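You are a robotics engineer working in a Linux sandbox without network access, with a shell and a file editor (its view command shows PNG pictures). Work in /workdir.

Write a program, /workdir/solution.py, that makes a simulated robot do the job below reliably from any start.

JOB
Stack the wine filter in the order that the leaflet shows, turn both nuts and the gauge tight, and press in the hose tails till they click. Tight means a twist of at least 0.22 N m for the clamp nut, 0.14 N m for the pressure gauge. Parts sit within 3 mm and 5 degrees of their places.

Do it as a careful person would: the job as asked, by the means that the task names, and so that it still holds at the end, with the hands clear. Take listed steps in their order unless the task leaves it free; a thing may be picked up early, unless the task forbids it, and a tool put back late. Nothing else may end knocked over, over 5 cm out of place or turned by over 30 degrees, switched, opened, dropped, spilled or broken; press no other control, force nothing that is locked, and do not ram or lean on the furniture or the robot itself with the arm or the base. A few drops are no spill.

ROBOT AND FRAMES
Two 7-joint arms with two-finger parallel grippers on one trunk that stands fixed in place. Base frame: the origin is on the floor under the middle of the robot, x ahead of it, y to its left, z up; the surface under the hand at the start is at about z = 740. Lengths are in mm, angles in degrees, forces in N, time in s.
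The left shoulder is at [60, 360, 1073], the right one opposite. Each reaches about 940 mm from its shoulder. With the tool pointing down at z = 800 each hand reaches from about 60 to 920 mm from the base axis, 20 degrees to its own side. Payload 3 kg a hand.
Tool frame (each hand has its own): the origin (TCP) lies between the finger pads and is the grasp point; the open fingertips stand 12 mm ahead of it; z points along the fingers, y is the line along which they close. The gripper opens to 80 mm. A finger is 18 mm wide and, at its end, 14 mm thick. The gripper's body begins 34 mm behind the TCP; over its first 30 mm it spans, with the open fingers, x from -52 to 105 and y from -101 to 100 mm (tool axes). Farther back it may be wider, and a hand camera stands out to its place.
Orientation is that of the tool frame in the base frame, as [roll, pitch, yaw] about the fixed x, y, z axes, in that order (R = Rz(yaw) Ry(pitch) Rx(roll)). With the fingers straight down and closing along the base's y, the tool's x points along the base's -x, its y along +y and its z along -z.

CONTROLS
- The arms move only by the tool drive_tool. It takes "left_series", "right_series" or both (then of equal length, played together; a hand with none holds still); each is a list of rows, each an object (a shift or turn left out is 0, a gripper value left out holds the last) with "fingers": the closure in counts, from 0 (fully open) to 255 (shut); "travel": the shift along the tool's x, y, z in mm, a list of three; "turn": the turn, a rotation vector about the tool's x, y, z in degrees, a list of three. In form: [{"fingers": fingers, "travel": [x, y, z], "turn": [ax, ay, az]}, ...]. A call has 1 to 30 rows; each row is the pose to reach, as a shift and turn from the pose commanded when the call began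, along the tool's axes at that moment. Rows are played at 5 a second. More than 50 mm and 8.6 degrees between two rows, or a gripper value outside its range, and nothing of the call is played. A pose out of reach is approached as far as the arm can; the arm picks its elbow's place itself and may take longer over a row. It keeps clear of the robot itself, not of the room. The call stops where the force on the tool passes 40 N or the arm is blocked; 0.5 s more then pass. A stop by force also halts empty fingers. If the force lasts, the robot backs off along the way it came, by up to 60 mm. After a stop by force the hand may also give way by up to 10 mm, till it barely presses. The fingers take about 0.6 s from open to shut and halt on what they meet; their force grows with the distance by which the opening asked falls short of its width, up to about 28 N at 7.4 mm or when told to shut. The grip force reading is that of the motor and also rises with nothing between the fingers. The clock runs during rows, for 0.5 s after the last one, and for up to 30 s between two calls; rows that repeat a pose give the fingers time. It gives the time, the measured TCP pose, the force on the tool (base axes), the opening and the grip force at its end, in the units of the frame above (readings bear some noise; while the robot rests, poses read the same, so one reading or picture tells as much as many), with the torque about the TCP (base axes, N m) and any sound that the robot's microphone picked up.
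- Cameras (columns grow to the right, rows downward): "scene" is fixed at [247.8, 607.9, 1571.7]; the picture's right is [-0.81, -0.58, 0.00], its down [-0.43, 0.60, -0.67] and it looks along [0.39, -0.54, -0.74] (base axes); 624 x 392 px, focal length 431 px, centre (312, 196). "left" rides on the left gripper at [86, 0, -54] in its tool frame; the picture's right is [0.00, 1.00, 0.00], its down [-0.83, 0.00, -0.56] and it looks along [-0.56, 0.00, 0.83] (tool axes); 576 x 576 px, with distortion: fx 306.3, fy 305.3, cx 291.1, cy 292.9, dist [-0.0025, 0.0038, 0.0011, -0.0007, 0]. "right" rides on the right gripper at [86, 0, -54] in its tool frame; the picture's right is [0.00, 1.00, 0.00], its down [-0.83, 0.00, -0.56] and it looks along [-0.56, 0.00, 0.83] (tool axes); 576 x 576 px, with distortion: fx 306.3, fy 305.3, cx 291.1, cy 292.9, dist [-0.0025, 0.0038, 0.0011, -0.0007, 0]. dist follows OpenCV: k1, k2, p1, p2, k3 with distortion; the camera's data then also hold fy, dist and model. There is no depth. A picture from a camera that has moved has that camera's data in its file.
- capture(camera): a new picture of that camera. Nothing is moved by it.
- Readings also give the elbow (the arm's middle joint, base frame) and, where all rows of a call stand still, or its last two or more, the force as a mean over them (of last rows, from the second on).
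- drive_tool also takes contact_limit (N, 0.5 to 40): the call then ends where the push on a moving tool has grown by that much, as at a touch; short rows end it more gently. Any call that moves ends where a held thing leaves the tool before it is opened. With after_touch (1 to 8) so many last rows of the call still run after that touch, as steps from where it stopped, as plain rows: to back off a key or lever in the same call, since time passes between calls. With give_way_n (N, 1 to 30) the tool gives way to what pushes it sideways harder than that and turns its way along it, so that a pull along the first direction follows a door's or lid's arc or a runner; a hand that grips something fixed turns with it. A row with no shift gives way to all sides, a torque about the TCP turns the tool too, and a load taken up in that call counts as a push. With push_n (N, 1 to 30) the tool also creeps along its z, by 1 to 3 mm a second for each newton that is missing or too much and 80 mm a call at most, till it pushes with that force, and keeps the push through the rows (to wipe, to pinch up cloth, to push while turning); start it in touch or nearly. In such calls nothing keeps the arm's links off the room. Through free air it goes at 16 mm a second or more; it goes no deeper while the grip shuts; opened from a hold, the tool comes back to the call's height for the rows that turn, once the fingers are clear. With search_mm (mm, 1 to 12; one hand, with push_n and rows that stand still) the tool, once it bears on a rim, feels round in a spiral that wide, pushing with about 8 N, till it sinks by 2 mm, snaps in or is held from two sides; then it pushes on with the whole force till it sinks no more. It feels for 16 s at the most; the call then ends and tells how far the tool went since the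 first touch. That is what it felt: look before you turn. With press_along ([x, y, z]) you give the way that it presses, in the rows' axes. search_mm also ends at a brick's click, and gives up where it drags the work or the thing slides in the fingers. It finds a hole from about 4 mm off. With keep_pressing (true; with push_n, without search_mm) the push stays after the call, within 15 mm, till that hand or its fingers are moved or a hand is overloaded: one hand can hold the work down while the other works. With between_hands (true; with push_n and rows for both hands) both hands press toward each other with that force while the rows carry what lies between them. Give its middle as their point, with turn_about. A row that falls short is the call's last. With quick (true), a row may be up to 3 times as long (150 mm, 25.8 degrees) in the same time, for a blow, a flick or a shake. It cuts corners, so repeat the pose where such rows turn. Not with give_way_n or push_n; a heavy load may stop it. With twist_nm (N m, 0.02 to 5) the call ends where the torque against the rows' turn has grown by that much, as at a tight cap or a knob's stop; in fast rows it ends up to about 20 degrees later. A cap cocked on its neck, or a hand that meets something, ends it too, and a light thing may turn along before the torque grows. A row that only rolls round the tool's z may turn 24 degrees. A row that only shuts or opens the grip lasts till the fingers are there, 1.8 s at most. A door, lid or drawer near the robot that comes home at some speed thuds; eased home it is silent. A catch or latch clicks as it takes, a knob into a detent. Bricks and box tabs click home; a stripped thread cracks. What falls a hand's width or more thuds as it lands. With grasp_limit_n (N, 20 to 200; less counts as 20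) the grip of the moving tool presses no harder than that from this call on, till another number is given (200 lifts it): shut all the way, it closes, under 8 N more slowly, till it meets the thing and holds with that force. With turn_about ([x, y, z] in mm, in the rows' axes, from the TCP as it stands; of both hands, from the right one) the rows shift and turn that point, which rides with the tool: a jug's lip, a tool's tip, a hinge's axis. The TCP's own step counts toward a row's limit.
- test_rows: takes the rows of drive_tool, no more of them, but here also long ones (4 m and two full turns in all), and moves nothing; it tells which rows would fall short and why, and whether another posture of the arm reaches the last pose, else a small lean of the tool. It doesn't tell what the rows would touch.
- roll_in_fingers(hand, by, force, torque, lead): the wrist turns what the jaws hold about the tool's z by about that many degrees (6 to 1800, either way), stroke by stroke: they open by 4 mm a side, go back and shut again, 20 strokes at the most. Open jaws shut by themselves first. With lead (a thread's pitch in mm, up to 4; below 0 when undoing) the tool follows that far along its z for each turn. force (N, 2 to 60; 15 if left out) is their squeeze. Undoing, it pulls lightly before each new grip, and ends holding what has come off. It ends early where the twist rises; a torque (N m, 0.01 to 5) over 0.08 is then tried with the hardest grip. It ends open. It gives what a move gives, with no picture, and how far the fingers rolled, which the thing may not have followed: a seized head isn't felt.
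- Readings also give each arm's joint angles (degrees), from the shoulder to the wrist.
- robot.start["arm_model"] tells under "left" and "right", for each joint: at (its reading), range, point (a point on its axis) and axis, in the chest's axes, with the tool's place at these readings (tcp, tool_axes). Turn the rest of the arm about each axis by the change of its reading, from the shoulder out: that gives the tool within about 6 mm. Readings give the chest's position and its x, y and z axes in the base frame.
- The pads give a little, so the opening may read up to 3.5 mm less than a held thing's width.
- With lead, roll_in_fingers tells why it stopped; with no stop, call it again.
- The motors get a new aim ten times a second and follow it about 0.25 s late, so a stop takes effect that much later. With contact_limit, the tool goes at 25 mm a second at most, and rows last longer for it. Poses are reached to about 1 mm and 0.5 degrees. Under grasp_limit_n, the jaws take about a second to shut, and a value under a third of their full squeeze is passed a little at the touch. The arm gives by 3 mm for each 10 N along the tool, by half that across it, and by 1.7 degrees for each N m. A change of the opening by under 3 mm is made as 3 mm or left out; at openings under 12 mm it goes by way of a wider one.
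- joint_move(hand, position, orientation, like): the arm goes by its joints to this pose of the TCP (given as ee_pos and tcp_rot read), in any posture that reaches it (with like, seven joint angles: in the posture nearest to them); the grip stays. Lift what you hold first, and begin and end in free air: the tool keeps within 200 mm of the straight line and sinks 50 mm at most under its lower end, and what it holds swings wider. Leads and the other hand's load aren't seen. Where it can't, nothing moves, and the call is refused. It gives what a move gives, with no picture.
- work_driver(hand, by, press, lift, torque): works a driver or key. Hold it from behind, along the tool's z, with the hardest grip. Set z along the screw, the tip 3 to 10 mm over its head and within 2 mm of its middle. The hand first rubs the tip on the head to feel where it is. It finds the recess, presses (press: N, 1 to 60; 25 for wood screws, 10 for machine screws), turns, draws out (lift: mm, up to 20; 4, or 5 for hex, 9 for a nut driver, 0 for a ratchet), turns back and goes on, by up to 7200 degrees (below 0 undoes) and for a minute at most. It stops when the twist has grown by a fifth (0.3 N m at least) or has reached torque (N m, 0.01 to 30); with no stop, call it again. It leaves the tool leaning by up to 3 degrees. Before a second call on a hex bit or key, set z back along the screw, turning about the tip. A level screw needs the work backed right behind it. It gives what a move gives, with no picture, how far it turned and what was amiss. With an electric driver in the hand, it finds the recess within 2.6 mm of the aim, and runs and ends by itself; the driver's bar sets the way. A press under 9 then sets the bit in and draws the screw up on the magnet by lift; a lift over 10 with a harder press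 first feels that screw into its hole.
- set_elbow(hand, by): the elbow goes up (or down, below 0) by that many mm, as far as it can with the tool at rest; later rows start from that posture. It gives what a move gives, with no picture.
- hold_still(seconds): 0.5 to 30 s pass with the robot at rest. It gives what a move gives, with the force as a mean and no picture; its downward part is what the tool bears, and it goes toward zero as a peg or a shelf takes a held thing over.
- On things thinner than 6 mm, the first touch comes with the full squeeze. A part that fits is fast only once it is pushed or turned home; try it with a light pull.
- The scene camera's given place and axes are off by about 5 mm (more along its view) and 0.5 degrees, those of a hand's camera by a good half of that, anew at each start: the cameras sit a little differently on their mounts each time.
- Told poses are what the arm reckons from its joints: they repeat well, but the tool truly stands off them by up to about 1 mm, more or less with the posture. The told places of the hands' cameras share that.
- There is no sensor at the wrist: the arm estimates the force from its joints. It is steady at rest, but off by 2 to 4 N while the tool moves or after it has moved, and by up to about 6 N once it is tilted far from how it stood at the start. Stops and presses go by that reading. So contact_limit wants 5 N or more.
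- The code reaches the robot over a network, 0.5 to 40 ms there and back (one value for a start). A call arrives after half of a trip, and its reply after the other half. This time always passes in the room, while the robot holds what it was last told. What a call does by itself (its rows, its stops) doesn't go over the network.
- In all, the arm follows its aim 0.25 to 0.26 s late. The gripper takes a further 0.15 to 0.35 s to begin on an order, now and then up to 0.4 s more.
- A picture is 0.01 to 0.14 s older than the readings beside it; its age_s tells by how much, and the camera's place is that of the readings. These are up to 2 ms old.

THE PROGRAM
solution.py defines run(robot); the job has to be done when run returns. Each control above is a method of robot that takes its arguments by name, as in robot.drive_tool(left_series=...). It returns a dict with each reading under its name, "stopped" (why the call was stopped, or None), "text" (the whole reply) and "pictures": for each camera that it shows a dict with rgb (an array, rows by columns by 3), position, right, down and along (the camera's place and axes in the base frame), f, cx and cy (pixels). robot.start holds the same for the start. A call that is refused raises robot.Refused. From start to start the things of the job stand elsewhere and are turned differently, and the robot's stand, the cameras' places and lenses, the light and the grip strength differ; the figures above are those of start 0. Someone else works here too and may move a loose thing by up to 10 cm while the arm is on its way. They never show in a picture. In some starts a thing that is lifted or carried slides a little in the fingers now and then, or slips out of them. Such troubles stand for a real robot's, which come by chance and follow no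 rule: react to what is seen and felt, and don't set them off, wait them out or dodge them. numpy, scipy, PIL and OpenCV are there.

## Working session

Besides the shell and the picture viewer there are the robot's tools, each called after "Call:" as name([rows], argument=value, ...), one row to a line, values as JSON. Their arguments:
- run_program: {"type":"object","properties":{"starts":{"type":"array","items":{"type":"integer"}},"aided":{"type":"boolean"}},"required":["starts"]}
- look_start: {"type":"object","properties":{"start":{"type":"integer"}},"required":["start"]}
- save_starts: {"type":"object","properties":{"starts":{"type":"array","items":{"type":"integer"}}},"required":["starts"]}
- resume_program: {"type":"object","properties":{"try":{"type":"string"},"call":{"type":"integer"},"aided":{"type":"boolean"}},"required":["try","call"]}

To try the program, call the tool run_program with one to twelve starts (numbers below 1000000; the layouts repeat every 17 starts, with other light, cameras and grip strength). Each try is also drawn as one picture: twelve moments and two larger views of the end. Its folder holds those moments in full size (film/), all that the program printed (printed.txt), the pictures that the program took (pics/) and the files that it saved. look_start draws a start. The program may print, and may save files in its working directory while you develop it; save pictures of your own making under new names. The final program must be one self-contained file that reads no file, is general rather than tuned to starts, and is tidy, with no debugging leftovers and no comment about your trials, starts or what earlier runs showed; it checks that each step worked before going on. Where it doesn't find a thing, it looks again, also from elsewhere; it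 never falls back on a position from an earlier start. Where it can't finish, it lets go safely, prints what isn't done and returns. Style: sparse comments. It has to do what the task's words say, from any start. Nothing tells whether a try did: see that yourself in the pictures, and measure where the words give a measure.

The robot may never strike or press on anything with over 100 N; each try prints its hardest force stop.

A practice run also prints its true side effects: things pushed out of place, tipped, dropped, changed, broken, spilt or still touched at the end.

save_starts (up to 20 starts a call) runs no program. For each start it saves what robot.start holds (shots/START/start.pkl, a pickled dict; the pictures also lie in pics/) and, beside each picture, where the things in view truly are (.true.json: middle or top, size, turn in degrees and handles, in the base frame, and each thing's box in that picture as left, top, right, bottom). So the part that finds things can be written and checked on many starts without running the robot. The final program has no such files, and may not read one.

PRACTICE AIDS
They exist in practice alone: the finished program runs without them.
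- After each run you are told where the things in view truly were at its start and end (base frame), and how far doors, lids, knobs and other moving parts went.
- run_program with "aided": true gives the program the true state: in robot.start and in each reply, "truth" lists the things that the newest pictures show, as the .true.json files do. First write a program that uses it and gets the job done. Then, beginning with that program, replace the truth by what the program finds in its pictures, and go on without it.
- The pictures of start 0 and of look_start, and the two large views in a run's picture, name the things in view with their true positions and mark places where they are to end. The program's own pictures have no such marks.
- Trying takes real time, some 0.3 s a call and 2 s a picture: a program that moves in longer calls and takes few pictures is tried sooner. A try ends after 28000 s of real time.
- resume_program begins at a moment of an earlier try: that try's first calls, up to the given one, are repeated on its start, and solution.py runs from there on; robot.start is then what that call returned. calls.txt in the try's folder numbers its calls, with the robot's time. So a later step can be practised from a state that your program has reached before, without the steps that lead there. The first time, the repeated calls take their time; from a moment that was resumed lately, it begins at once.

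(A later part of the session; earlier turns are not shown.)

```bash
cd /workdir; cat src/c_see.py src/d_world.py
```

```text
# ---------------------------------------------------------------- pictures

class View:
    """A hand camera's picture, with the tool's pose and the camera's pose on the tool."""

    def __init__(self, picture, tool, opening, camera):
        self.rgb = np.ascontiguousarray(picture["rgb"])
        self.soft = cv2.GaussianBlur(self.rgb.astype(np.float32), (0, 0), 0.7)
        self.focal = np.array([picture["f"], picture.get("fy", picture["f"])])
        self.centre = np.array([picture["cx"], picture["cy"]])
        self.dist = np.array(picture.get("dist", np.zeros(5)), float)
        self.size = np.array(self.rgb.shape[1::-1])
        self.tool, self.opening, self.camera = tool, opening, camera
        self.colours = self.open = None

    @property
    def T(self):
        return self.tool @ self.camera.mount

    def pixels(self, Q):
        depth = np.maximum(Q[..., 2], 1e-3)
        x, y = np.clip(Q[..., 0] / depth, -3, 3), np.clip(Q[..., 1] / depth, -3, 3)
        k1, k2, p1, p2, k3 = self.dist
        r = x * x + y * y
        s = 1 + r * (k1 + r * (k2 + r * k3))
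        return np.stack([x * s + 2 * p1 * x * y + p2 * (r + 2 * x * x),
                         y * s + 2 * p2 * x * y + p1 * (r + 2 * y * y)], -1) * self.focal + self.centre

    def project(self, P):
        return self.pixels(carry(inv(self.T), P))

    def meet(self, uv, z):
        """Where the ray through a pixel comes down to the height z."""
        T = self.T
        ray = T[:3, :3] @ np.r_[(uv - self.centre) / self.focal, 1]
        return T[:3, 3] + ray * (z - T[2, 3]) / min(ray[2], -0.05)

    def scale(self, P):
        return self.focal[0] / max(carry(inv(self.T), P)[2], 20)

    def inside(self, uv, border):
        return ((uv > border) & (uv < self.size - border)).all(-1)

    def at(self, uv):
        uv = np.clip(np.rint(uv).astype(int), 0, self.size - 1)
        return uv[..., 1], uv[..., 0]

    def blank(self, shape, T, margin=3):
        """Takes the pixels that a shape covers out of the open ones."""
        for solid in shape.solids:
            Q = carry(inv(self.T) @ T, lattice(*np.linspace(solid.lo, solid.hi, 7).T))
            if (Q[:, 2] > 15).any():
                hull = cv2.convexHull(np.rint(self.pixels(Q[Q[:, 2] > 15])).astype(np.int32))
                cv2.fillConvexPoly(self.open, hull, 0)
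                cv2.polylines(self.open, [hull], True, 0, 2 * margin + 1)

    def classify(self):
        """Works out how well each pixel agrees with each of the paints."""
        if self.colours is not None:
            return
        self.open = np.pad(np.ones(self.size[::-1] - 6, np.uint8), 3)
        for shape, T in hand_parts(self.tool, self.opening)[:2] + [(Shape(PALM.solids[0]), self.tool)]:
            self.blank(shape, T)
        r, g, b = cv2.split(np.log(cv2.GaussianBlur(self.soft, (0, 0), 0.6) + 4) - self.camera.table)
        light, ruddy, warm = (r + g + b) / 3, r - g, (r + g) / 2 - b
        bare = ((np.abs(ruddy) < 0.03) & (np.abs(warm) < 0.04) & (light > -0.6) & (self.open > 0)).astype(np.float32)
        around = [cv2.blur(cv2.blur(image, (91, 91)), (91, 91)) for image in (bare * light, bare)]
        light -= np.maximum((around[0] - 0.005) / (around[1] + 0.05), -0.3)
        self.colours = np.ones((len(PAINTS), *light.shape), np.float32)
        for agreement, bounds in zip(self.colours, PAINTS.values()):
            for value, (lo, hi), blur in zip((light, ruddy, warm), bounds, (0.2, 0.04, 0.04)):
                np.minimum(agreement, 0.5 + np.minimum(value - lo, hi - value) / blur, out=agreement)
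        np.maximum(self.colours, 0, out=self.colours)

    def patches(self, paint, least):
        """The middles and radii, in pixels, of the patches of a paint."""
        mask = ndimage.binary_fill_holes((self.colours[PAINT_NUMBER[paint]] > 0.5) & (self.open > 0))
        depth = cv2.GaussianBlur(cv2.distanceTransform(mask.astype(np.uint8), cv2.DIST_L2, 5), (0, 0), 1)
        rows, columns = np.nonzero((depth == cv2.dilate(depth, np.ones((9, 9)))) & (depth > least))
        found = []
        for i in np.argsort(-depth[rows, columns]):
            uv = np.array([columns[i], rows[i]], float)
            if all(apart(uv, other) > radius for other, radius in found):
                found.append((uv, depth[rows[i], columns[i]]))
        return found

    def likeness(self, kind, T, shifts=np.zeros((1, 3)), spill_weight=0.8):
        """For each shift of a part: how well the colours agree with it, less the share of the pixels just round
        it that have its main colour too; and how much of it is in the open."""
        shape, paint = kind.shape, kind.paints[0]
        seen, weight = shape.side_seen(carry(inv(T), self.T[:3, 3]))
        weight = weight * (0.25 + np.maximum(shape.normals[seen] @ T[2, :3], 0))
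        uv, middle = self.project(carry(T, shape.points[seen])), carry(T, shape.middle)
        hull = cv2.convexHull(uv.astype(np.float32))[:, 0]
        hull = np.vstack([hull, hull[:1]])
        run = np.r_[0, np.cumsum(norm(np.diff(hull, axis=0)))]
        halo = np.stack([np.interp(np.linspace(0, run[-1], 40, endpoint=False), run, c) for c in hull.T], 1)
        out = unit(np.roll(halo, -1, 0) - np.roll(halo, 1, 0))[:, ::-1] * [1, -1]
        halo = halo + out * np.sign(((halo - uv.mean(0)) * out).sum()) * (2 + 3 * self.scale(middle))
        slide = (self.project(middle + shifts) - self.project(middle))[:, None]
        within, round_it = self.at(uv + slide), self.at(halo + slide)
        known = self.open[within] * weight
        agreement = (self.colours[(shape.paints[seen], *within)] * known).sum(1) / (known.sum(1) + 1e-6)
        spill = (self.colours[PAINT_NUMBER[paint]][round_it] * self.open[round_it]).sum(1)
        return agreement - spill_weight * spill / (self.open[round_it].sum(1) + 1.0), known.sum(1) / weight.sum()

    def scan(self, kind, rest, spot, yaws, span):
        """The resting pose, within span of a spot, in which a part agrees best with the colours."""
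        for _ in range(2):
            shifts = lattice(*[np.linspace(-span, span, 11)] * 2, [0])
            agreement, share = np.stack([self.likeness(kind, kind.resting(spot, rest, yaw), shifts) for yaw in yaws], 1)
            merit = agreement * np.minimum(share / 0.85, 1)
            i, k = np.unravel_index(merit.argmax(), merit.shape)
            if merit[i, k] < 0.33:
                return None
            spot, yaw, span = spot + shifts[k], yaws[i], span / 4
            yaws = yaws[i] + (yaws[1] - yaws[0]) * np.linspace(-0.6, 0.6, 5) if len(yaws) > 1 else yaws
        return kind.resting(spot, rest, yaw)

    def match(self, E, T, reach):
        """For the edge points E of a shape at T in the camera's frame: the nearest edges (or dark lines) in the
        picture, the normals there and how far each is to be trusted."""
        uv, dark = self.pixels(carry(T, E[:, :3])), E[:, 7] > 0
        if not len(E):
            return uv, uv, np.zeros(0)
        normal = unit(self.pixels(carry(T, E[:, :3] + 0.1 * E[:, 3:6])) - uv)[:, ::-1] * [-1, 1]
        s = np.arange(-reach - 2.0, reach + 2.1, 0.5)
        line = uv[:, None] + s[:, None] * normal[:, None]
        aside = (normal[:, ::-1] * [-1.1, 1.1])[:, None]
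        c = sum(cv2.remap(self.soft, (line + k * aside).astype(np.float32), None, cv2.INTER_CUBIC,
                          borderMode=cv2.BORDER_REPLICATE) for k in (-1, 0, 1)) / 3
        grey = c.mean(2)
        step = np.sqrt(((c[:, 5:-3] - c[:, 3:-5]) ** 2).mean(2))
        valley = np.maximum(grey[:, 1:-7] + grey[:, 7:-1] - 2 * grey[:, 4:-4], 0) / 2
        strength = np.where(dark[:, None], valley, step) * 10 / np.sqrt(np.abs(grey).mean(1, keepdims=True) + 10)
        offsets, before, mid, after = s[5:-5], strength[:, :-2], strength[:, 1:-1], strength[:, 2:]
        merit = np.where((mid >= before) & (mid > after), np.sqrt(mid) * np.exp(-(offsets / reach) ** 2), 0)
        i, k = np.arange(len(mid)), merit.argmax(1)
        a, b, c = before[i, k], mid[i, k], after[i, k]
        offset = offsets[k] + np.clip(0.25 * (a - c) / np.minimum(a - 2 * b + c, -1e-6), -0.25, 0.25)
        trust = E[:, 6] * np.clip((b - 1.5) / 6, 0, 1) * (merit[i, k] > 0) * (~dark | (reach < 3))
        return uv + offset[:, None] * normal, normal, trust

    def shows_through(self, shape, T, behind):
        """The share that is seen of the edges that a shape at T would hide."""
        eye, seen, count = carry(inv(T), self.T[:3, 3]), 0.0, 0.0
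        for i, (other, at) in enumerate(behind):
            E = self.visible_edges(other, at, behind[:i] + behind[i + 1:])
            E = E[shape.hides(carry(inv(T) @ at, E[:, :3]), eye, -1.5)]
            seen, count = seen + self.match(E, inv(self.T) @ at, 2)[2].sum(), count + E[:, 6].sum()
        return seen / max(count, 8)

    def visible_edges(self, shape, T, blockers):
        """T and the blockers' poses are in the base frame."""
        eye = self.T[:3, 3]
        E = shape.edges(carry(inv(T), eye))
        E = E[self.inside(self.project(carry(T, E[:, :3])), 8) & (E[:, 6] > 0)]
        E = E[~shape.hides(E[:, :3], carry(inv(T), eye))]
        for other, at in [*hand_parts(self.tool, self.opening)[:2], (Shape(PALM.solids[0]), self.tool), *blockers]:
            E = E[~other.hides(carry(inv(at) @ T, E[:, :3]), carry(inv(at), eye), 0.9)]
        return E


def fit_edges(sights, place, spread, reaches):
    """Finds the numbers x, of prior spread as given, that lay the shapes' edges on those in the pictures.

    sights holds (view, shape, blockers); place(x) gives each shape's pose in its camera's frame.
    Returns x and, for each sight, the share of its edges that were met.
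    """
    spread = np.asarray(spread, float)
    x = np.zeros(len(spread))

    def misses(x):
        return np.concatenate([((sight[0].pixels(carry(T, P)) - goal) * normal).sum(1)
                               for sight, T, (P, goal, normal, _) in zip(sights, place(x), marks)])

    for number, reach in enumerate(reaches):
        if number % 2 == 0:
            edges = [view.visible_edges(shape, view.T @ T, blockers) for (view, shape, blockers), T in zip(sights, place(x))]
        marks = [(E[:, :3], *sight[0].match(E, T, reach)) for sight, T, E in zip(sights, place(x), edges)]
        trust = np.concatenate([mark[3] for mark in marks])
        miss = misses(x)
        J = np.stack([(misses(x + 0.01 * e) - miss) / 0.01 for e in np.eye(len(x))], 1)
        step = np.zeros(len(x))
        for scale in np.geomspace(0.6 * reach, max(0.45, 0.2 * reach), 6):
            w = trust / (1 + ((miss + J @ step) / scale) ** 2) ** 2
            step = -np.linalg.solve(J.T @ (w[:, None] * J) + np.diag(spread ** -2), J.T @ (w * miss) + x / spread ** 2)
        x = x + step
    met = np.split(trust * np.exp(-misses(x) ** 2), np.cumsum([len(E) for E in edges])[:-1])
    return x, [m.sum() / max(E[:, 6].sum(), 20) for m, E in zip(met, edges)]


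def measure(views, shape, T, spread, blockers=(), reaches=(5, 3, 2, 1.5), axes=np.eye(4)):
    """The shape's pose near T, and the share of its edges met in each view; spread is along the given axes."""
    start, middle = inv(axes) @ T, carry(inv(axes) @ T, shape.middle)
    cameras = [inv(view.T) @ axes for view in views]
    x, met = fit_edges([(view, shape, blockers) for view in views],
                       lambda x: [camera @ nudged(start, x, middle) for camera in cameras], spread, reaches)
    return axes @ nudged(start, x, middle), met


class Camera:
    """What is learnt about a hand's camera: its pose on the tool and the log colour that the table has for it."""

    def __init__(self):
        self.mount, self.table = MOUNT, None

    def balance(self, views):
        spots = lattice(np.arange(350, 800, 10), np.arange(-550, 550, 10), [TABLE])
        seen = []
        for view in views:
            uv = view.project(spots)
            seen.append(np.log(view.soft[view.at(uv[view.inside(uv, 10) & (uv[:, 1] < 0.64 * view.size[1])])] + 4))
        seen = np.vstack(seen)
        tint = seen - seen.mean(1, keepdims=True)
        usual = np.median(tint, axis=0)
        for limit in (0.08, 0.04, 0.03):
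            bare = norm(tint - usual) < limit
            usual = np.median(tint[bare], axis=0)
        self.table = (usual + np.median(seen[bare].mean(1))).astype(np.float32)


# ---------------------------------------------------------------- the table top

ON_A_SURFACE = (6, 6, 0.7, 0.4, 0.4, 6)
ROUGHLY_LEVEL = (6, 6, 2.5, 3, 3, 8)


class Thing:
    def __init__(self, kind, T, merit=0.0, eye=None):
        self.kind, self.T, self.merit, self.eye = kind, T, merit, eye

    @property
    def middle(self):
        return carry(self.T, self.kind.shape.middle)

    @property
    def points(self):
        """Whether it has a way along the table, as a plate has, or a round part on its side."""
        return self.kind.family == "plate" or self.kind.family != "disc" and 20 < between(self.T[:3, 2], UP) < 160

    @property
    def heading(self):
        return heading(self.T[:3, 0 if self.kind.family == "plate" else 2])


def within(p, xs, ys):
    return xs[0] < p[0] < xs[1] and ys[0] < p[1] < ys[1]


class World:
    """Where things are. The built parts' poses are in the frame of the filter's base."""

    def __init__(self):
        self.base = self.tray = self.leaflet = None
        self.loose, self.built = [], []

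    def filter_parts(self):
        return [(BASE, self.base)] + [(thing.kind.shape, self.base @ thing.T) for thing in self.built]

    def obstacles(self, without=None):
        found = [(shape, T) for shape, T in ((TRAY, self.tray), (LEAFLET, self.leaflet)) if T is not None]
        found += [] if self.leaflet is None else [(LEAFLET_STAND, self.leaflet @ inv(LEAFLET_STANCE))]
        found += [] if self.base is None else self.filter_parts()
        return found + [(thing.kind.shape, thing.T) for thing in self.loose if thing is not without]

    def count(self, family):
        return sum(thing.kind.family == family for thing in self.built)

    def level(self):
        """The height of the stack's top over the table."""
        return FIRST_TOP + PITCH * self.count("plate")

    def room(self, p):
        return min(shape.distance(carry(inv(T), [p + 8 * UP]))[0] for shape, T in self.obstacles())

    def floor(self, p, kind):
        """The height of what a part at p would be resting on."""
        if self.base is not None and within(carry(inv(self.base), p), DECK_X, DECK_Y):
            on_stack = p[2] > TABLE + self.level() - RECESS and BASE.solids[1].side(*carry(inv(self.base), p)[:2]) < 0
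            return TABLE + (self.level() if on_stack else DECK)
        q = np.full(3, np.inf) if self.tray is None else carry(inv(self.tray), p)
        if kind.family == "disc" and min(apart(q, post) for post in POSTS) < 18:
            return TABLE + POST_TOP
        return TABLE + TRAY_TOP * within(q, TRAY_X, TRAY_Y)

    def settled(self, kind, T, tolerance):
        """The resting pose that T is nearly in, or else T itself."""
        middle, slope = carry(T, kind.shape.middle), between(T[:3, 2], UP)
        rest, floor = min(kind.rests, key=lambda rest: abs(rest - slope)), self.floor(middle, kind)
        if abs(rest - slope) > tolerance or abs(middle[2] - kind.height(rest) - floor) > tolerance / 2:
            return T
        return kind.resting(np.r_[middle[:2], floor], rest, heading(T[:3, 2] if rest % 180 else T[:3, 0] * T[2, 2]))

    def prepare(self, view):
        view.classify()
        if self.leaflet is not None:
            view.blank(LEAFLET, self.leaflet, 4)

    def find_leaflet(self, views):
        on_page = carry(LEAFLET_STANCE, lattice((8, 30, 70, 110), np.linspace(-200, 200, 11), [0]))
        beside = np.vstack([lattice((-8, -20), np.linspace(-200, 200, 11), [0]),
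                            carry(LEAFLET_STANCE, lattice((0, 25, 50, 75), (-240, -220, 220, 240), [0]))])

        def merit(options):
            a, table = np.radians(options[:, 2:]), []
            for P in (on_page, beside):
                X = np.stack([options[:, :1] + P[:, 0] * np.cos(a) - P[:, 1] * np.sin(a),
                              options[:, 1:2] + P[:, 0] * np.sin(a) + P[:, 1] * np.cos(a), TABLE + P[:, 2] + 0 * a], -1)
                pixels = [view.at(view.project(X)) for view in views]
                known = sum(view.open[at].sum(1) for view, at in zip(views, pixels))
                bare = sum((view.colours[0][at] * view.open[at]).sum(1) for view, at in zip(views, pixels))
                table.append((bare + 15) / (known + 30))
            return table[1] - table[0]

        options = lattice(np.arange(660, 1000, 15.0), np.arange(-300, 420, 30.0), np.arange(-24, 25, 4.0))
        for step in (6.0, 2.0):
            best = options[merit(options).argmax()]
            options = best + step * lattice(*[np.arange(-3, 4)] * 3) * [1, 2, 0.25]
        if merit(best[None])[0] > 0.45:
            self.leaflet = flat((*best[:2], TABLE), best[2]) @ LEAFLET_STANCE

    def find_tray(self, views):
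        found = []
        for view in views:
            for uv, radius in view.patches("slate", 15)[:2]:
                T = view.scan(TRAY_KIND, 0, view.meet(uv, TABLE), np.arange(-30, 31, 10), 100)
                if T is not None:
                    T, met = measure(views, TRAY, T, (10, 10, 0.3, 0.05, 0.05, 4), reaches=(12, 8, 5, 3))
                    found.append((np.sort(met)[-2:].mean(), len(found), T))
        if found and max(found)[0] > 0.2:
            self.tray = max(found)[2]

    def find_base(self, views):
        """Goes by the two coloured rings round the ports."""
        found = []
        for view in views:
            rings = []
            for paint in ("red", "green"):
                mask = ((view.colours[PAINT_NUMBER[paint]] > 0.5) & (view.open > 0)).astype(np.uint8)
                outlines = cv2.findContours(cv2.dilate(mask, np.ones((3, 3))), cv2.RETR_EXTERNAL, cv2.CHAIN_APPROX_NONE)[0]
                rings.append([view.meet(np.array(cv2.minEnclosingCircle(o)[0]), TABLE + DECK) for o in outlines if len(o) > 25])
            for red, green in ((r, g) for r in rings[0] for g in rings[1] if 85 < apart(r, g) < 125):
                yaw = heading(red - green) - 90
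                T = flat((red + green) / 2 - DECK * UP - way(yaw) * PORTS["red tail"][0], yaw)
                T, met = measure([view], BASE, T, ON_A_SURFACE, [(t.kind.shape, T @ t.T) for t in self.built], (7, 5, 3, 2, 1.5))
                found.append((met[0], len(found), T))
        if found and max(found)[0] > 0.3:
            self.base = max(found)[2]
            return True
        return False

    def sight(self, view, kind, rest, uv):
        """The part of this kind that rests in this way round a pixel, if there is one."""
        height = kind.height(rest)
        floor = self.floor(view.meet(uv, TABLE + self.level() + height), kind)
        if floor < TABLE + self.level():
            floor = TABLE + POST_TOP * (kind.family == "disc")
        for _ in range(2):
            floor = self.floor(view.meet(uv, floor + height), kind)
        yaws = np.arange(0, 180, 10) if kind.family == "plate" else np.arange(0, 360, 20) if rest % 180 else [0]
        T = view.scan(kind, rest, view.meet(uv, floor + height) - height * UP, yaws, 0.9 * kind.patch)
        if T is None:
            return None
        starts = [T] + [kind.end_for_end(T)] * (kind.family == "tail" and rest == 90)
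        T, met = max((measure([view], kind.shape, T, ROUGHLY_LEVEL) for T in starts),
                     key=lambda fit: (fit[1][0] - 0.3) * view.visible_edges(kind.shape, fit[0], ())[:, 6].sum())
        agreement, share = view.likeness(kind, T)
        if share[0] > 0.6 and agreement[0] > 0.4 and met[0] > 0.35:
            merit = (agreement[0] + 2 * met[0]) / 3 * min(1, 0.5 + 0.55 * share[0])
            return Thing(kind, self.settled(kind, T, 8), merit - 0.08 * (rest != kind.rests[0]), view.T[:3, 3])

    def sightings(self, view, kinds):
        self.prepare(view)
        found = []
        for kind in kinds:
            for uv, radius in (patch for paint in kind.paints for patch in view.patches(paint, 2.5)):
                p = view.meet(uv, TABLE + 10)
                if 0.35 < radius / view.scale(p) / kind.patch < 1.7 and within(p, (150, 1000), (-800, 900)):
                    found += [self.sight(view, kind, rest, uv) for rest in kind.rests]
        return [thing for thing in found if thing]

    def hidden(self, thing, eye):
        return any(shape.hides(carry(inv(T), thing.middle[None]), carry(inv(T), eye), 0.3)[0]
                   for shape, T in self.obstacles(thing) if shape is not TRAY)

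    def observe(self, views):
        """Takes in what the views show, and forgets the things that they show to be gone."""
        kinds = [kind for kind in KINDS.values() if sum(thing.kind is kind for thing in self.built) < kind.count]
        seen = [thing for view in views for thing in self.sightings(view, kinds)]
        for thing in self.loose:
            checks = [view.likeness(thing.kind, thing.T) for view in views if not self.hidden(thing, view.T[:3, 3])]
            gone = any(share[0] > 0.85 and agreement[0] < 0.25 for agreement, share in checks)
            renewed = any(other.kind is thing.kind and other.merit > min(thing.merit - 0.1, 0.65)
                          and apart(other.middle, thing.middle) < thing.kind.patch for other in seen)
            if not gone and not renewed:
                seen.append(thing)
        self.loose = []
        for thing in sorted(seen, key=lambda t: -t.merit):
            middle, kind = thing.middle, thing.kind
            if thing.merit < 0.48 or sum(other.kind is kind for other in self.loose + self.built) >= kind.count:
                continue
            if any(apart(middle, other.middle) < 0.6 * (min(kind.patch, 20) + min(other.kind.patch, 20)) for other in self.loose):
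                continue
            if thing.eye is None or not self.hidden(thing, thing.eye):
                self.loose.append(thing)
        for thing in self.loose:
            thing.eye = None
```

```bash
cd /workdir; cat src/e_arm.py
```

```text
# ---------------------------------------------------------------- the arms

DOWN = np.diag([-1.0, 1.0, -1.0])
UPPER_ARM, FOREARM, WRIST_OFFSET, WRIST_BACK = 326.6, 392.8, 88.0, 207.0
CRUISE, STAND_OFF = TABLE + 215, 115.0


class Setback(Exception):
    """A step went wrong in a way that a fresh look and a new try may mend."""


class Impasse(Exception):
    """No further try would help."""


def upright(yaw, tilt=0.0):
    """The tool pointing down, then tilted about its closing axis; a tilt above 0 raises the camera."""
    return turn([0, 0, yaw]) @ turn([0, tilt, 0]) @ DOWN


def closure(opening):
    return int(round(255 * (1 - np.clip(opening, 0, 80) / 80)))


def lean_and_yaw(T):
    lean = aligning(-UP, T[:3, 2])
    return turn_of(lean), heading(-(lean.T @ T[:3, 0]))


class Arm:
    def __init__(self, robot, side, readings):
        self.robot, self.side, self.readings = robot, side, readings
        self.sign = 1 if side == "left" else -1
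        self.shoulder = np.array([60.0, 360.0 * self.sign, 1073.0])
        self.rest = pose((400, 520 * self.sign, 1060), upright(0))
        self.camera, self.heard, self.shunned, self.way_out = Camera(), "", [], None

    @property
    def T(self):
        R = Rotation.from_euler("xyz", self.read("tcp_rot"), degrees=True).as_matrix()
        return pose(self.read("ee_pos"), R)

    @property
    def opening(self):
        return self.read("gripper_width")

    @property
    def lowest(self):
        """The height of the fingertips."""
        return carry(self.T, lattice((-9, 9), np.array([-1, 1]) * (self.opening / 2 + 7), [12]))[:, 2].min()

    def read(self, name):
        return self.readings[f"{self.side}_{name}"]

    def call(self, control, **arguments):
        try:
            reply = getattr(self.robot, control)(**arguments)
        except self.robot.Refused as refusal:
            raise Setback(f"{control} was refused: {refusal}")
        self.readings.update(reply)
        self.heard += str(reply.get("heard", ""))
        trace(self, control, arguments, reply)  #D
        return reply

    def look(self):
        picture = self.call("capture", camera=self.side)["pictures"][self.side]
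        return View(picture, self.T, self.opening, self.camera)

    def posture(self, T):
        """With the elbow high: the wrist's centre, the elbow, the bend of the wrist and the roll from mid range."""
        z = T[..., :3, 2]
        back = T[..., :3, 3] - WRIST_BACK * z
        forearm = back - self.shoulder - 300 * UP
        for _ in range(3):
            out = square_to(forearm, z)
            wrist = back - WRIST_OFFSET * out
            span, line = norm(wrist - self.shoulder)[..., None], unit(wrist - self.shoulder)
            along, high = (UPPER_ARM ** 2 - FOREARM ** 2 + span ** 2) / (2 * span), square_to(UP, line)
            elbow = self.shoulder + along * line + np.sqrt(np.maximum(UPPER_ARM ** 2 - along ** 2, 0)) * high
            forearm = unit(wrist - elbow)
            forearm = forearm - 0.215 * square_to(high, forearm)
        roll = heading([-(out * T[..., :3, i]).sum(-1) for i in (0, 1)])
        return wrist, elbow, between(forearm, z), wrap(roll + 45 * self.sign)

    def strain(self, T):
        """How awkward poses are; infinite where out of reach."""
        wrist, _, bend, roll = self.posture(T)
        span, reach = norm(wrist - self.shoulder), np.interp(bend, (20, 35), (725, 716))
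        fits = (280 < span) & (span < reach) & (abs(roll) < 155) & (8 < bend) & (bend < 150)
        cost = 6 * np.exp((span - 716) / 8) + 6 * np.exp((abs(roll) - 155) / 8) + 8 * np.exp((8 - bend) / 7) + abs(roll) / 90
        return np.where(fits, cost, np.inf)[()]

    def distaste(self, T):
        """A cost for poses like those that have gone wrong before."""
        return sum(60 * np.exp(-norm(turn_of(inv(other) @ T)) / 15) for other in self.shunned if apart(T[:3, 3], other[:3, 3]) < 100)

    def sweep(self, start, goal):
        """Poses from start to goal, a row apart, that roll the hand the way round that its joint allows."""
        (lean0, yaw0), (lean1, yaw1) = lean_and_yaw(start), lean_and_yaw(goal)
        swing = wrap(yaw1 - yaw0)
        if abs(swing) > 25:
            roll = self.sign * (self.read("joint angles")[6] + 45)
            likely = self.posture(goal)[3] - roll + wrap(heading(goal[:3, 3] - self.shoulder) - heading(start[:3, 3] - self.shoulder))
            swing = likely + wrap(swing - likely)
        shift = goal[:3, 3] - start[:3, 3]
        count = int(max(norm(shift) / 47, np.hypot(swing, 1.3 * norm(lean1 - lean0)) / 8)) + 1
        while True:
            poses = [pose(start[:3, 3] + u * shift, turn(lean0 + u * (lean1 - lean0)) @ upright(yaw0 + u * swing))
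                     for u in np.linspace(0, 1, count + 1)]
            if all(norm(turn_of(inv(a) @ b)) < 8.3 for a, b in zip(poses, poses[1:])):
                return poses[1:]
            count += 1

    def rows(self, start, poses):
        steps = [inv(start) @ T for T in poses]
        return [{"travel": step[:3, 3].tolist(), "turn": turn_of(step).tolist()} for step in steps]

    def drive(self, poses, opening=None, **how):
        """Plays the poses, from where the tool is; returns why it was stopped, if it was."""
        start = self.T
        while poses:
            count = next((i for i, T in enumerate(poses[:30]) if norm(turn_of(inv(start) @ T)) > 170), 30)
            rows = self.rows(start, poses[:count])
            if opening is not None:
                rows[0]["fingers"] = closure(opening)
            stopped = self.call("drive_tool", **{f"{self.side}_series": rows}, **how)["stopped"]
            if stopped:
                return stopped
            start, poses = poses[:count][-1], poses[count:]

    def path(self, *goals):
        poses = [self.T]
        for goal in goals:
            poses += self.sweep(poses[-1], goal)
        return poses[1:]

    def is_at(self, goal):
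        miss = inv(goal) @ self.T
        return norm(miss[:3, 3]) < 6 and norm(turn_of(miss)) < 3

    def move(self, *goals, wait=0, **how):
        stopped = self.drive(self.path(*goals) + [goals[-1]] * wait, **how)
        if stopped:
            raise Setback(f"the {self.side} arm was stopped: {stopped}")

    def shift(self, d, wait=0):
        self.move(shifted(self.T, d), wait=wait)

    def lower(self, depth, limit, slow_first=0.0, slow_last=6.0, up=UP):
        """Goes down till it touches, slowly at both ends of the way; returns why it was stopped, if it was."""
        depths = [0.0]
        while depths[-1] < depth:
            spare = depth - slow_last - depths[-1] if depths[-1] >= slow_first else 0
            depths.append(min(depths[-1] + np.clip(spare, 1.6, 40), depth))
        return self.drive([shifted(self.T, -d * up) for d in depths[1:]], contact_limit=limit)

    def home_in(self, goal, point=(0, 0, 0)):
        """Brings a point of the tool down to within 2.5 mm over its place at the goal, taking out what the
        joints' friction leaves over."""
        self.move(shifted(goal, 8 * UP), wait=1)
        for height in (5, 2.5, 1, 0, 2, 0.5, 0):
            self.shift((carry(goal, point) + height * UP - carry(self.T, point)) * (0.7, 0.7, 1), wait=1)
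            if height < 3 and apart(carry(goal, point), carry(self.T, point)) < 0.3:
                break

    def grip(self, opening, slowly=False):
        steps = np.arange(self.opening, opening, -3.5)[1:] if slowly else []
        self.call("drive_tool", **{f"{self.side}_series": [{"fingers": closure(width)} for width in (*steps, opening)]})

    @property
    def twisted(self):
        return abs(self.read("joint angles")[2]) > 45

    def untwist(self):
        """Goes to the rest pose by the joints, into the plain posture with the elbow high."""
        like = [-self.sign * heading(self.rest[:3, 3] - self.shoulder), -30, 0, 140, 0, 70, self.sign * self.posture(self.rest)[3] - 45]
        self.call("joint_move", hand=self.side, position=self.rest[:3, 3].tolist(), like=[float(angle) for angle in like],
                  orientation=Rotation.from_matrix(self.rest[:3, :3]).as_euler("xyz", degrees=True).tolist())

    def can_reach(self, *goals):
        poses = self.path(*goals)
        poses = poses[::-(len(poses) // 30 + 1)][::-1]
        return "every row is in reach" in self.call("test_rows", **{f"{self.side}_series": self.rows(self.T, poses)})["text"]


# ---------------------------------------------------------------- planning

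TILTS = (0, -10, 10, -20, 20, -30, 30, -37, 37, -45, 45, -49, 49, -53, 53, -60, 60)
HAND_MARGINS = np.r_[np.tile(np.interp(FINGER.points[:, 2], (-18, 8), (2, 0.5)), 2), np.interp(PALM.points[:, 2], (-160, -110), (10, 2))]


def crowding(arm, T, opening, obstacles):
    """How near the arm comes to things at this pose; infinite if it would touch one."""
    wrist, elbow = arm.posture(T)[:2]
    joints = np.r_[np.linspace(wrist, elbow, 7)[:4], [(wrist + T[:3, 3] - WRIST_BACK * T[:3, 2]) / 2]]
    points = np.vstack([carry(at, shape.points) for shape, at in hand_parts(T, opening)] + [joints])
    margins = np.r_[HAND_MARGINS, np.full(len(joints), 78.0)]
    spares = [(points[:, 2] - margins)[2 * len(FINGER.points):].min() - TABLE]
    for shape, at in obstacles:
        middle = carry(at, shape.middle)
        if norm(middle - T[:3, 3]) < shape.radius + 420:
            near = np.flatnonzero(((points - middle) ** 2).sum(1) < (shape.radius + margins + 15) ** 2)
            if len(near):
                spares.append((shape.distance(carry(inv(at), points[near])) - margins[near]).min())
        if min(spares) < 0:
            return np.inf
    return 10 * np.exp(-np.array(spares) / 3.5).sum()


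def cheapest(options, *extras, under=np.inf):
    """The best of (cost, item) pairs when each extra(item), which is dear to work out, is added to the cost."""
    best = (under, None)
    for cost, item in sorted(options, key=lambda option: option[0]):
        if cost >= best[0]:
            break
        for extra in extras:
            cost += extra(item) if cost < best[0] else 0
        if cost < best[0]:
            best = (cost, item)
    return best


def easiest(grips, under=np.inf):
    return cheapest([(grip.cost, grip) for grip in grips], lambda grip: grip.strain, lambda grip: grip.crowding, under=under)


class Goal:
    """Where a part is to be let go: its pose, the height over that from which it is lowered, the turns about its
    axis that will do, and how far the tool may slant."""

    def __init__(self, T, hover, yaws, slant, obstacles):
        self.poses = np.array([T @ flat((0, 0, 0), yaw) for yaw in yaws])
        self.T, self.hover, self.slant, self.obstacles, self.known = T, hover, slant, obstacles, {}

    def placing(self, arm, held, width):
        """The cost and the tool's pose of the best way to bring a part here that is held like this."""
        if len(self.poses) > 2:
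            held = held @ flat((0, 0, 0), heading(held[1, :2]) - 90 if abs(held[1, 2]) < 0.7 else heading(held[2, :2]))
        key = (arm, *np.round(held[:3, :3].ravel() * 12), *np.round(held[:3, 3] / 2))
            T = self.poses @ inv(held)
            tips = lattice((-9, 9), (-width / 2 - 14, width / 2 + 14), [12]) @ T[:, 2, :3].T + T[:, 2, 3]
            T = T[(between(T[:, :3, 2], -UP) <= self.slant) & (tips.min(0) > TABLE)]
            outlook = between(T[:, :3, 2], -UP) / 8 + 2 + 2 * T[:, 0, 0] + 25 * np.maximum(-T[:, 2, 0] - 0.3, 0)
            costs = arm.strain(T) + arm.strain(pose(self.hover * UP) @ T) / 2 + outlook
            self.known[key] = cheapest(zip(costs, T), arm.distaste, lambda T: crowding(arm, T, width + 8, self.obstacles),
                                       lambda T: crowding(arm, shifted(T, 16 * UP), width + 8, self.obstacles) / 4)

    def plan(self, choices, under=np.inf):
        """The cheapest of these grips to bring a part here in: cost, grip and the tool's pose here."""
        def placed(grip):
            return self.placing(grip.arm, grip.held(grip.T, grip.thing.T), grip.width)

        cost, grip = cheapest([(grip.cost, grip) for grip in choices],
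                              lambda grip: grip.strain, lambda grip: placed(grip)[0], lambda grip: grip.crowding, under=under)
        return cost, grip, grip and placed(grip)[1]


class Grip:
    """An arm's way to take a part. The hold is a spot on the part, its width there and the height of what is under
    the fingertips. The tool may stand higher, skew to the part, short of the spot, or aside with the jaws wide.
    With a shove, the jaws stay open and roll the part along by that much."""

    def __init__(self, arm, thing, obstacles, hold, yaw, tilt, lift, gap, skew=0, short=0, aside=0, shove=None):
        self.arm, self.thing, self.obstacles, (self.spot, self.width, self.under) = arm, thing, obstacles, hold
        self.yaw, self.tilt, self.lift, self.gap = yaw, tilt, lift, gap
        self.skew, self.short, self.aside, self.shove = skew, short, aside, shove
        self.cost = abs(tilt) / 8 + 1.8 * lift + 9 - gap + abs(skew) / 2 + short + 8 * abs(aside)
        self.cost += 6 * (self.width != thing.kind.width)
        self.T = self.opening = self.away = None

    def aim(self, thing):
        """Sets the tool's pose and its opening for the part as it has been measured."""
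        yaw = self.yaw + self.skew + wrap(thing.heading - self.thing.heading, 180) * self.thing.points
        R, p = upright(yaw, self.tilt), carry(thing.T, self.spot)
        sides = (carry(thing.T, thing.kind.shape.points) - p) @ R[:, 1] if self.skew else (-self.width / 2, self.width / 2)
        needed = np.ptp(sides) + 2 * self.gap
        self.opening = 80 if self.aside else min(needed, 80)
        p = p + R[:, 1] * (max(sides) + min(sides) + self.aside * (80 - needed)) / 2 + self.short * np.sign(self.tilt) * way(yaw)
        p[2] = max(p[2], self.under + 1.2 + 12 * abs(R[2, 2]) + 9 * abs(R[2, 0])) + self.lift
        self.T = pose(p, R)

    def held(self, tool, T):
        """The part's pose in the tool's frame once the fingers have pushed it straight and to their middle."""
        held = inv(tool) @ T
        axis = held[:3, 2]
        straight = aligning(axis, axis * ((1, 0, 1) if abs(axis[1]) < 0.6 else (0, 1, 0) if abs(axis[1]) > 0.9 else 1)) @ held[:3, :3]
        return pose(carry(held, self.spot) * (1, 0, 1) - straight @ self.spot, straight)

    @cached_property
    def strain(self):
        self.aim(self.thing)
        return self.arm.strain(self.T) + self.arm.distaste(self.T) + (0 if self.shove is None else self.grazing())

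    def grazing(self):
        """A cost that is high if the finger behind the part would hardly catch it."""
        fingers = np.vstack([carry(at, shape.points) for shape, at in hand_parts(self.T, self.opening)[:2]])
        ahead = (fingers - self.thing.middle) @ unit(self.shove)
        swept = (fingers - np.outer(ahead, unit(self.shove)))[ahead < 0]
        caught = (self.thing.kind.shape.distance(carry(inv(self.thing.T), swept)) < 0).sum()
        return 300 / caught if caught > 5 else np.inf

    @cached_property
    def crowding(self):
        """How near other things are to the hand, whether it comes from above or along its fingers."""
        poses = [self.T] + ([] if self.shove is None else [shifted(self.T, u * self.shove) for u in (0.5, 1)])

        def worst(shifts, opening):
            return max(crowding(self.arm, shifted(T, d), opening, self.obstacles) for T in poses for d in shifts)

        there = worst([0], self.opening)
        if there == np.inf:
            return np.inf
        coming, self.away = cheapest([(0, UP), (3, -self.T[:3, 2])], lambda away: worst(np.outer((30, 65, STAND_OFF), away), self.opening))
        return coming + max(there, worst([0], self.width - 2))


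def grips(world, arms, thing, obstacles, rough=False):
    """The grips that hold a part well, or else those that only serve to shift it from an awkward place."""
    kind, slope, floor = thing.kind, between(thing.T[:3, 2], UP), world.floor(thing.middle, thing.kind)
    every_way, lengthwise = np.arange(0, 360, 15), thing.heading + np.array([0, 180])
    hold, fits = ((0, 0, kind.grip), kind.width, floor), [(0, 9), (0, 4), (4.5, 7), (4.5, 4)]
    if kind.family == "disc":
        under = TABLE + TRAY_TOP if floor == TABLE + POST_TOP else floor
        ways = [((*hold[:2], under), lattice(every_way, TILTS[:5]), fits[:2])] * (not rough)
    elif kind.family == "plate":
        ways = [(hold, lattice(np.add.outer(lengthwise, (-FACE_ANGLE, FACE_ANGLE)).ravel(), TILTS[:7]), fits),
                (((0, 0, BOSS), 23.8, floor + HEAD), lattice(every_way, TILTS[:5]), fits[:2] * (kind.name == "head plate"))] * (not rough)
    elif not rough:
        angles = lattice(lengthwise if thing.points else every_way, TILTS).tolist()
        ways = [(hold, angles + [(lengthwise[0], slope), (lengthwise[1], -slope)] * int(5 < slope < 45), fits)]
    elif thing.points:
        offsets, ahead = lattice((0, -12, 12, -24, 24), (0, 6), (0, -1, 1)), way(thing.heading) @ thing.T[:3, :3]
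        length = kind.shape.points @ ahead
        by_the_ends = UP * (length.max() + length.min()) / 2 / ahead[2], np.ptp(length), floor
        ways = [(((0, 0, kind.core), *hold[1:]), lattice(lengthwise, TILTS), [(*fit, *offset) for fit in fits[1::2] for offset in offsets]),
                (by_the_ends, lattice(lengthwise + 90, TILTS), fits)]
    else:
        ways = [(hold, lattice(every_way, TILTS), [(*fit, 0, 0, aside) for fit in fits[1::2] for aside in (-1, 1)])]
    return [Grip(arm, thing, obstacles, hold, *angle, *fit)
            for hold, angles, fits in ways for angle in angles for fit in fits for arm in arms]


def shoves(world, arms, thing, obstacles, shove):
    """The ways to roll a round part that lies on its side."""
    hold = (0, 0, thing.kind.core), thing.kind.width, world.floor(thing.middle, thing.kind)
    ways = lattice((thing.heading, thing.heading + 180), TILTS, (1, 5), [4], (0, -18, 18, -36, 36, -45, 45), (0, 6, 12), (0, -1, 1))
    return [Grip(arm, thing, obstacles, hold, *how, shove) for how in ways for arm in arms]
```

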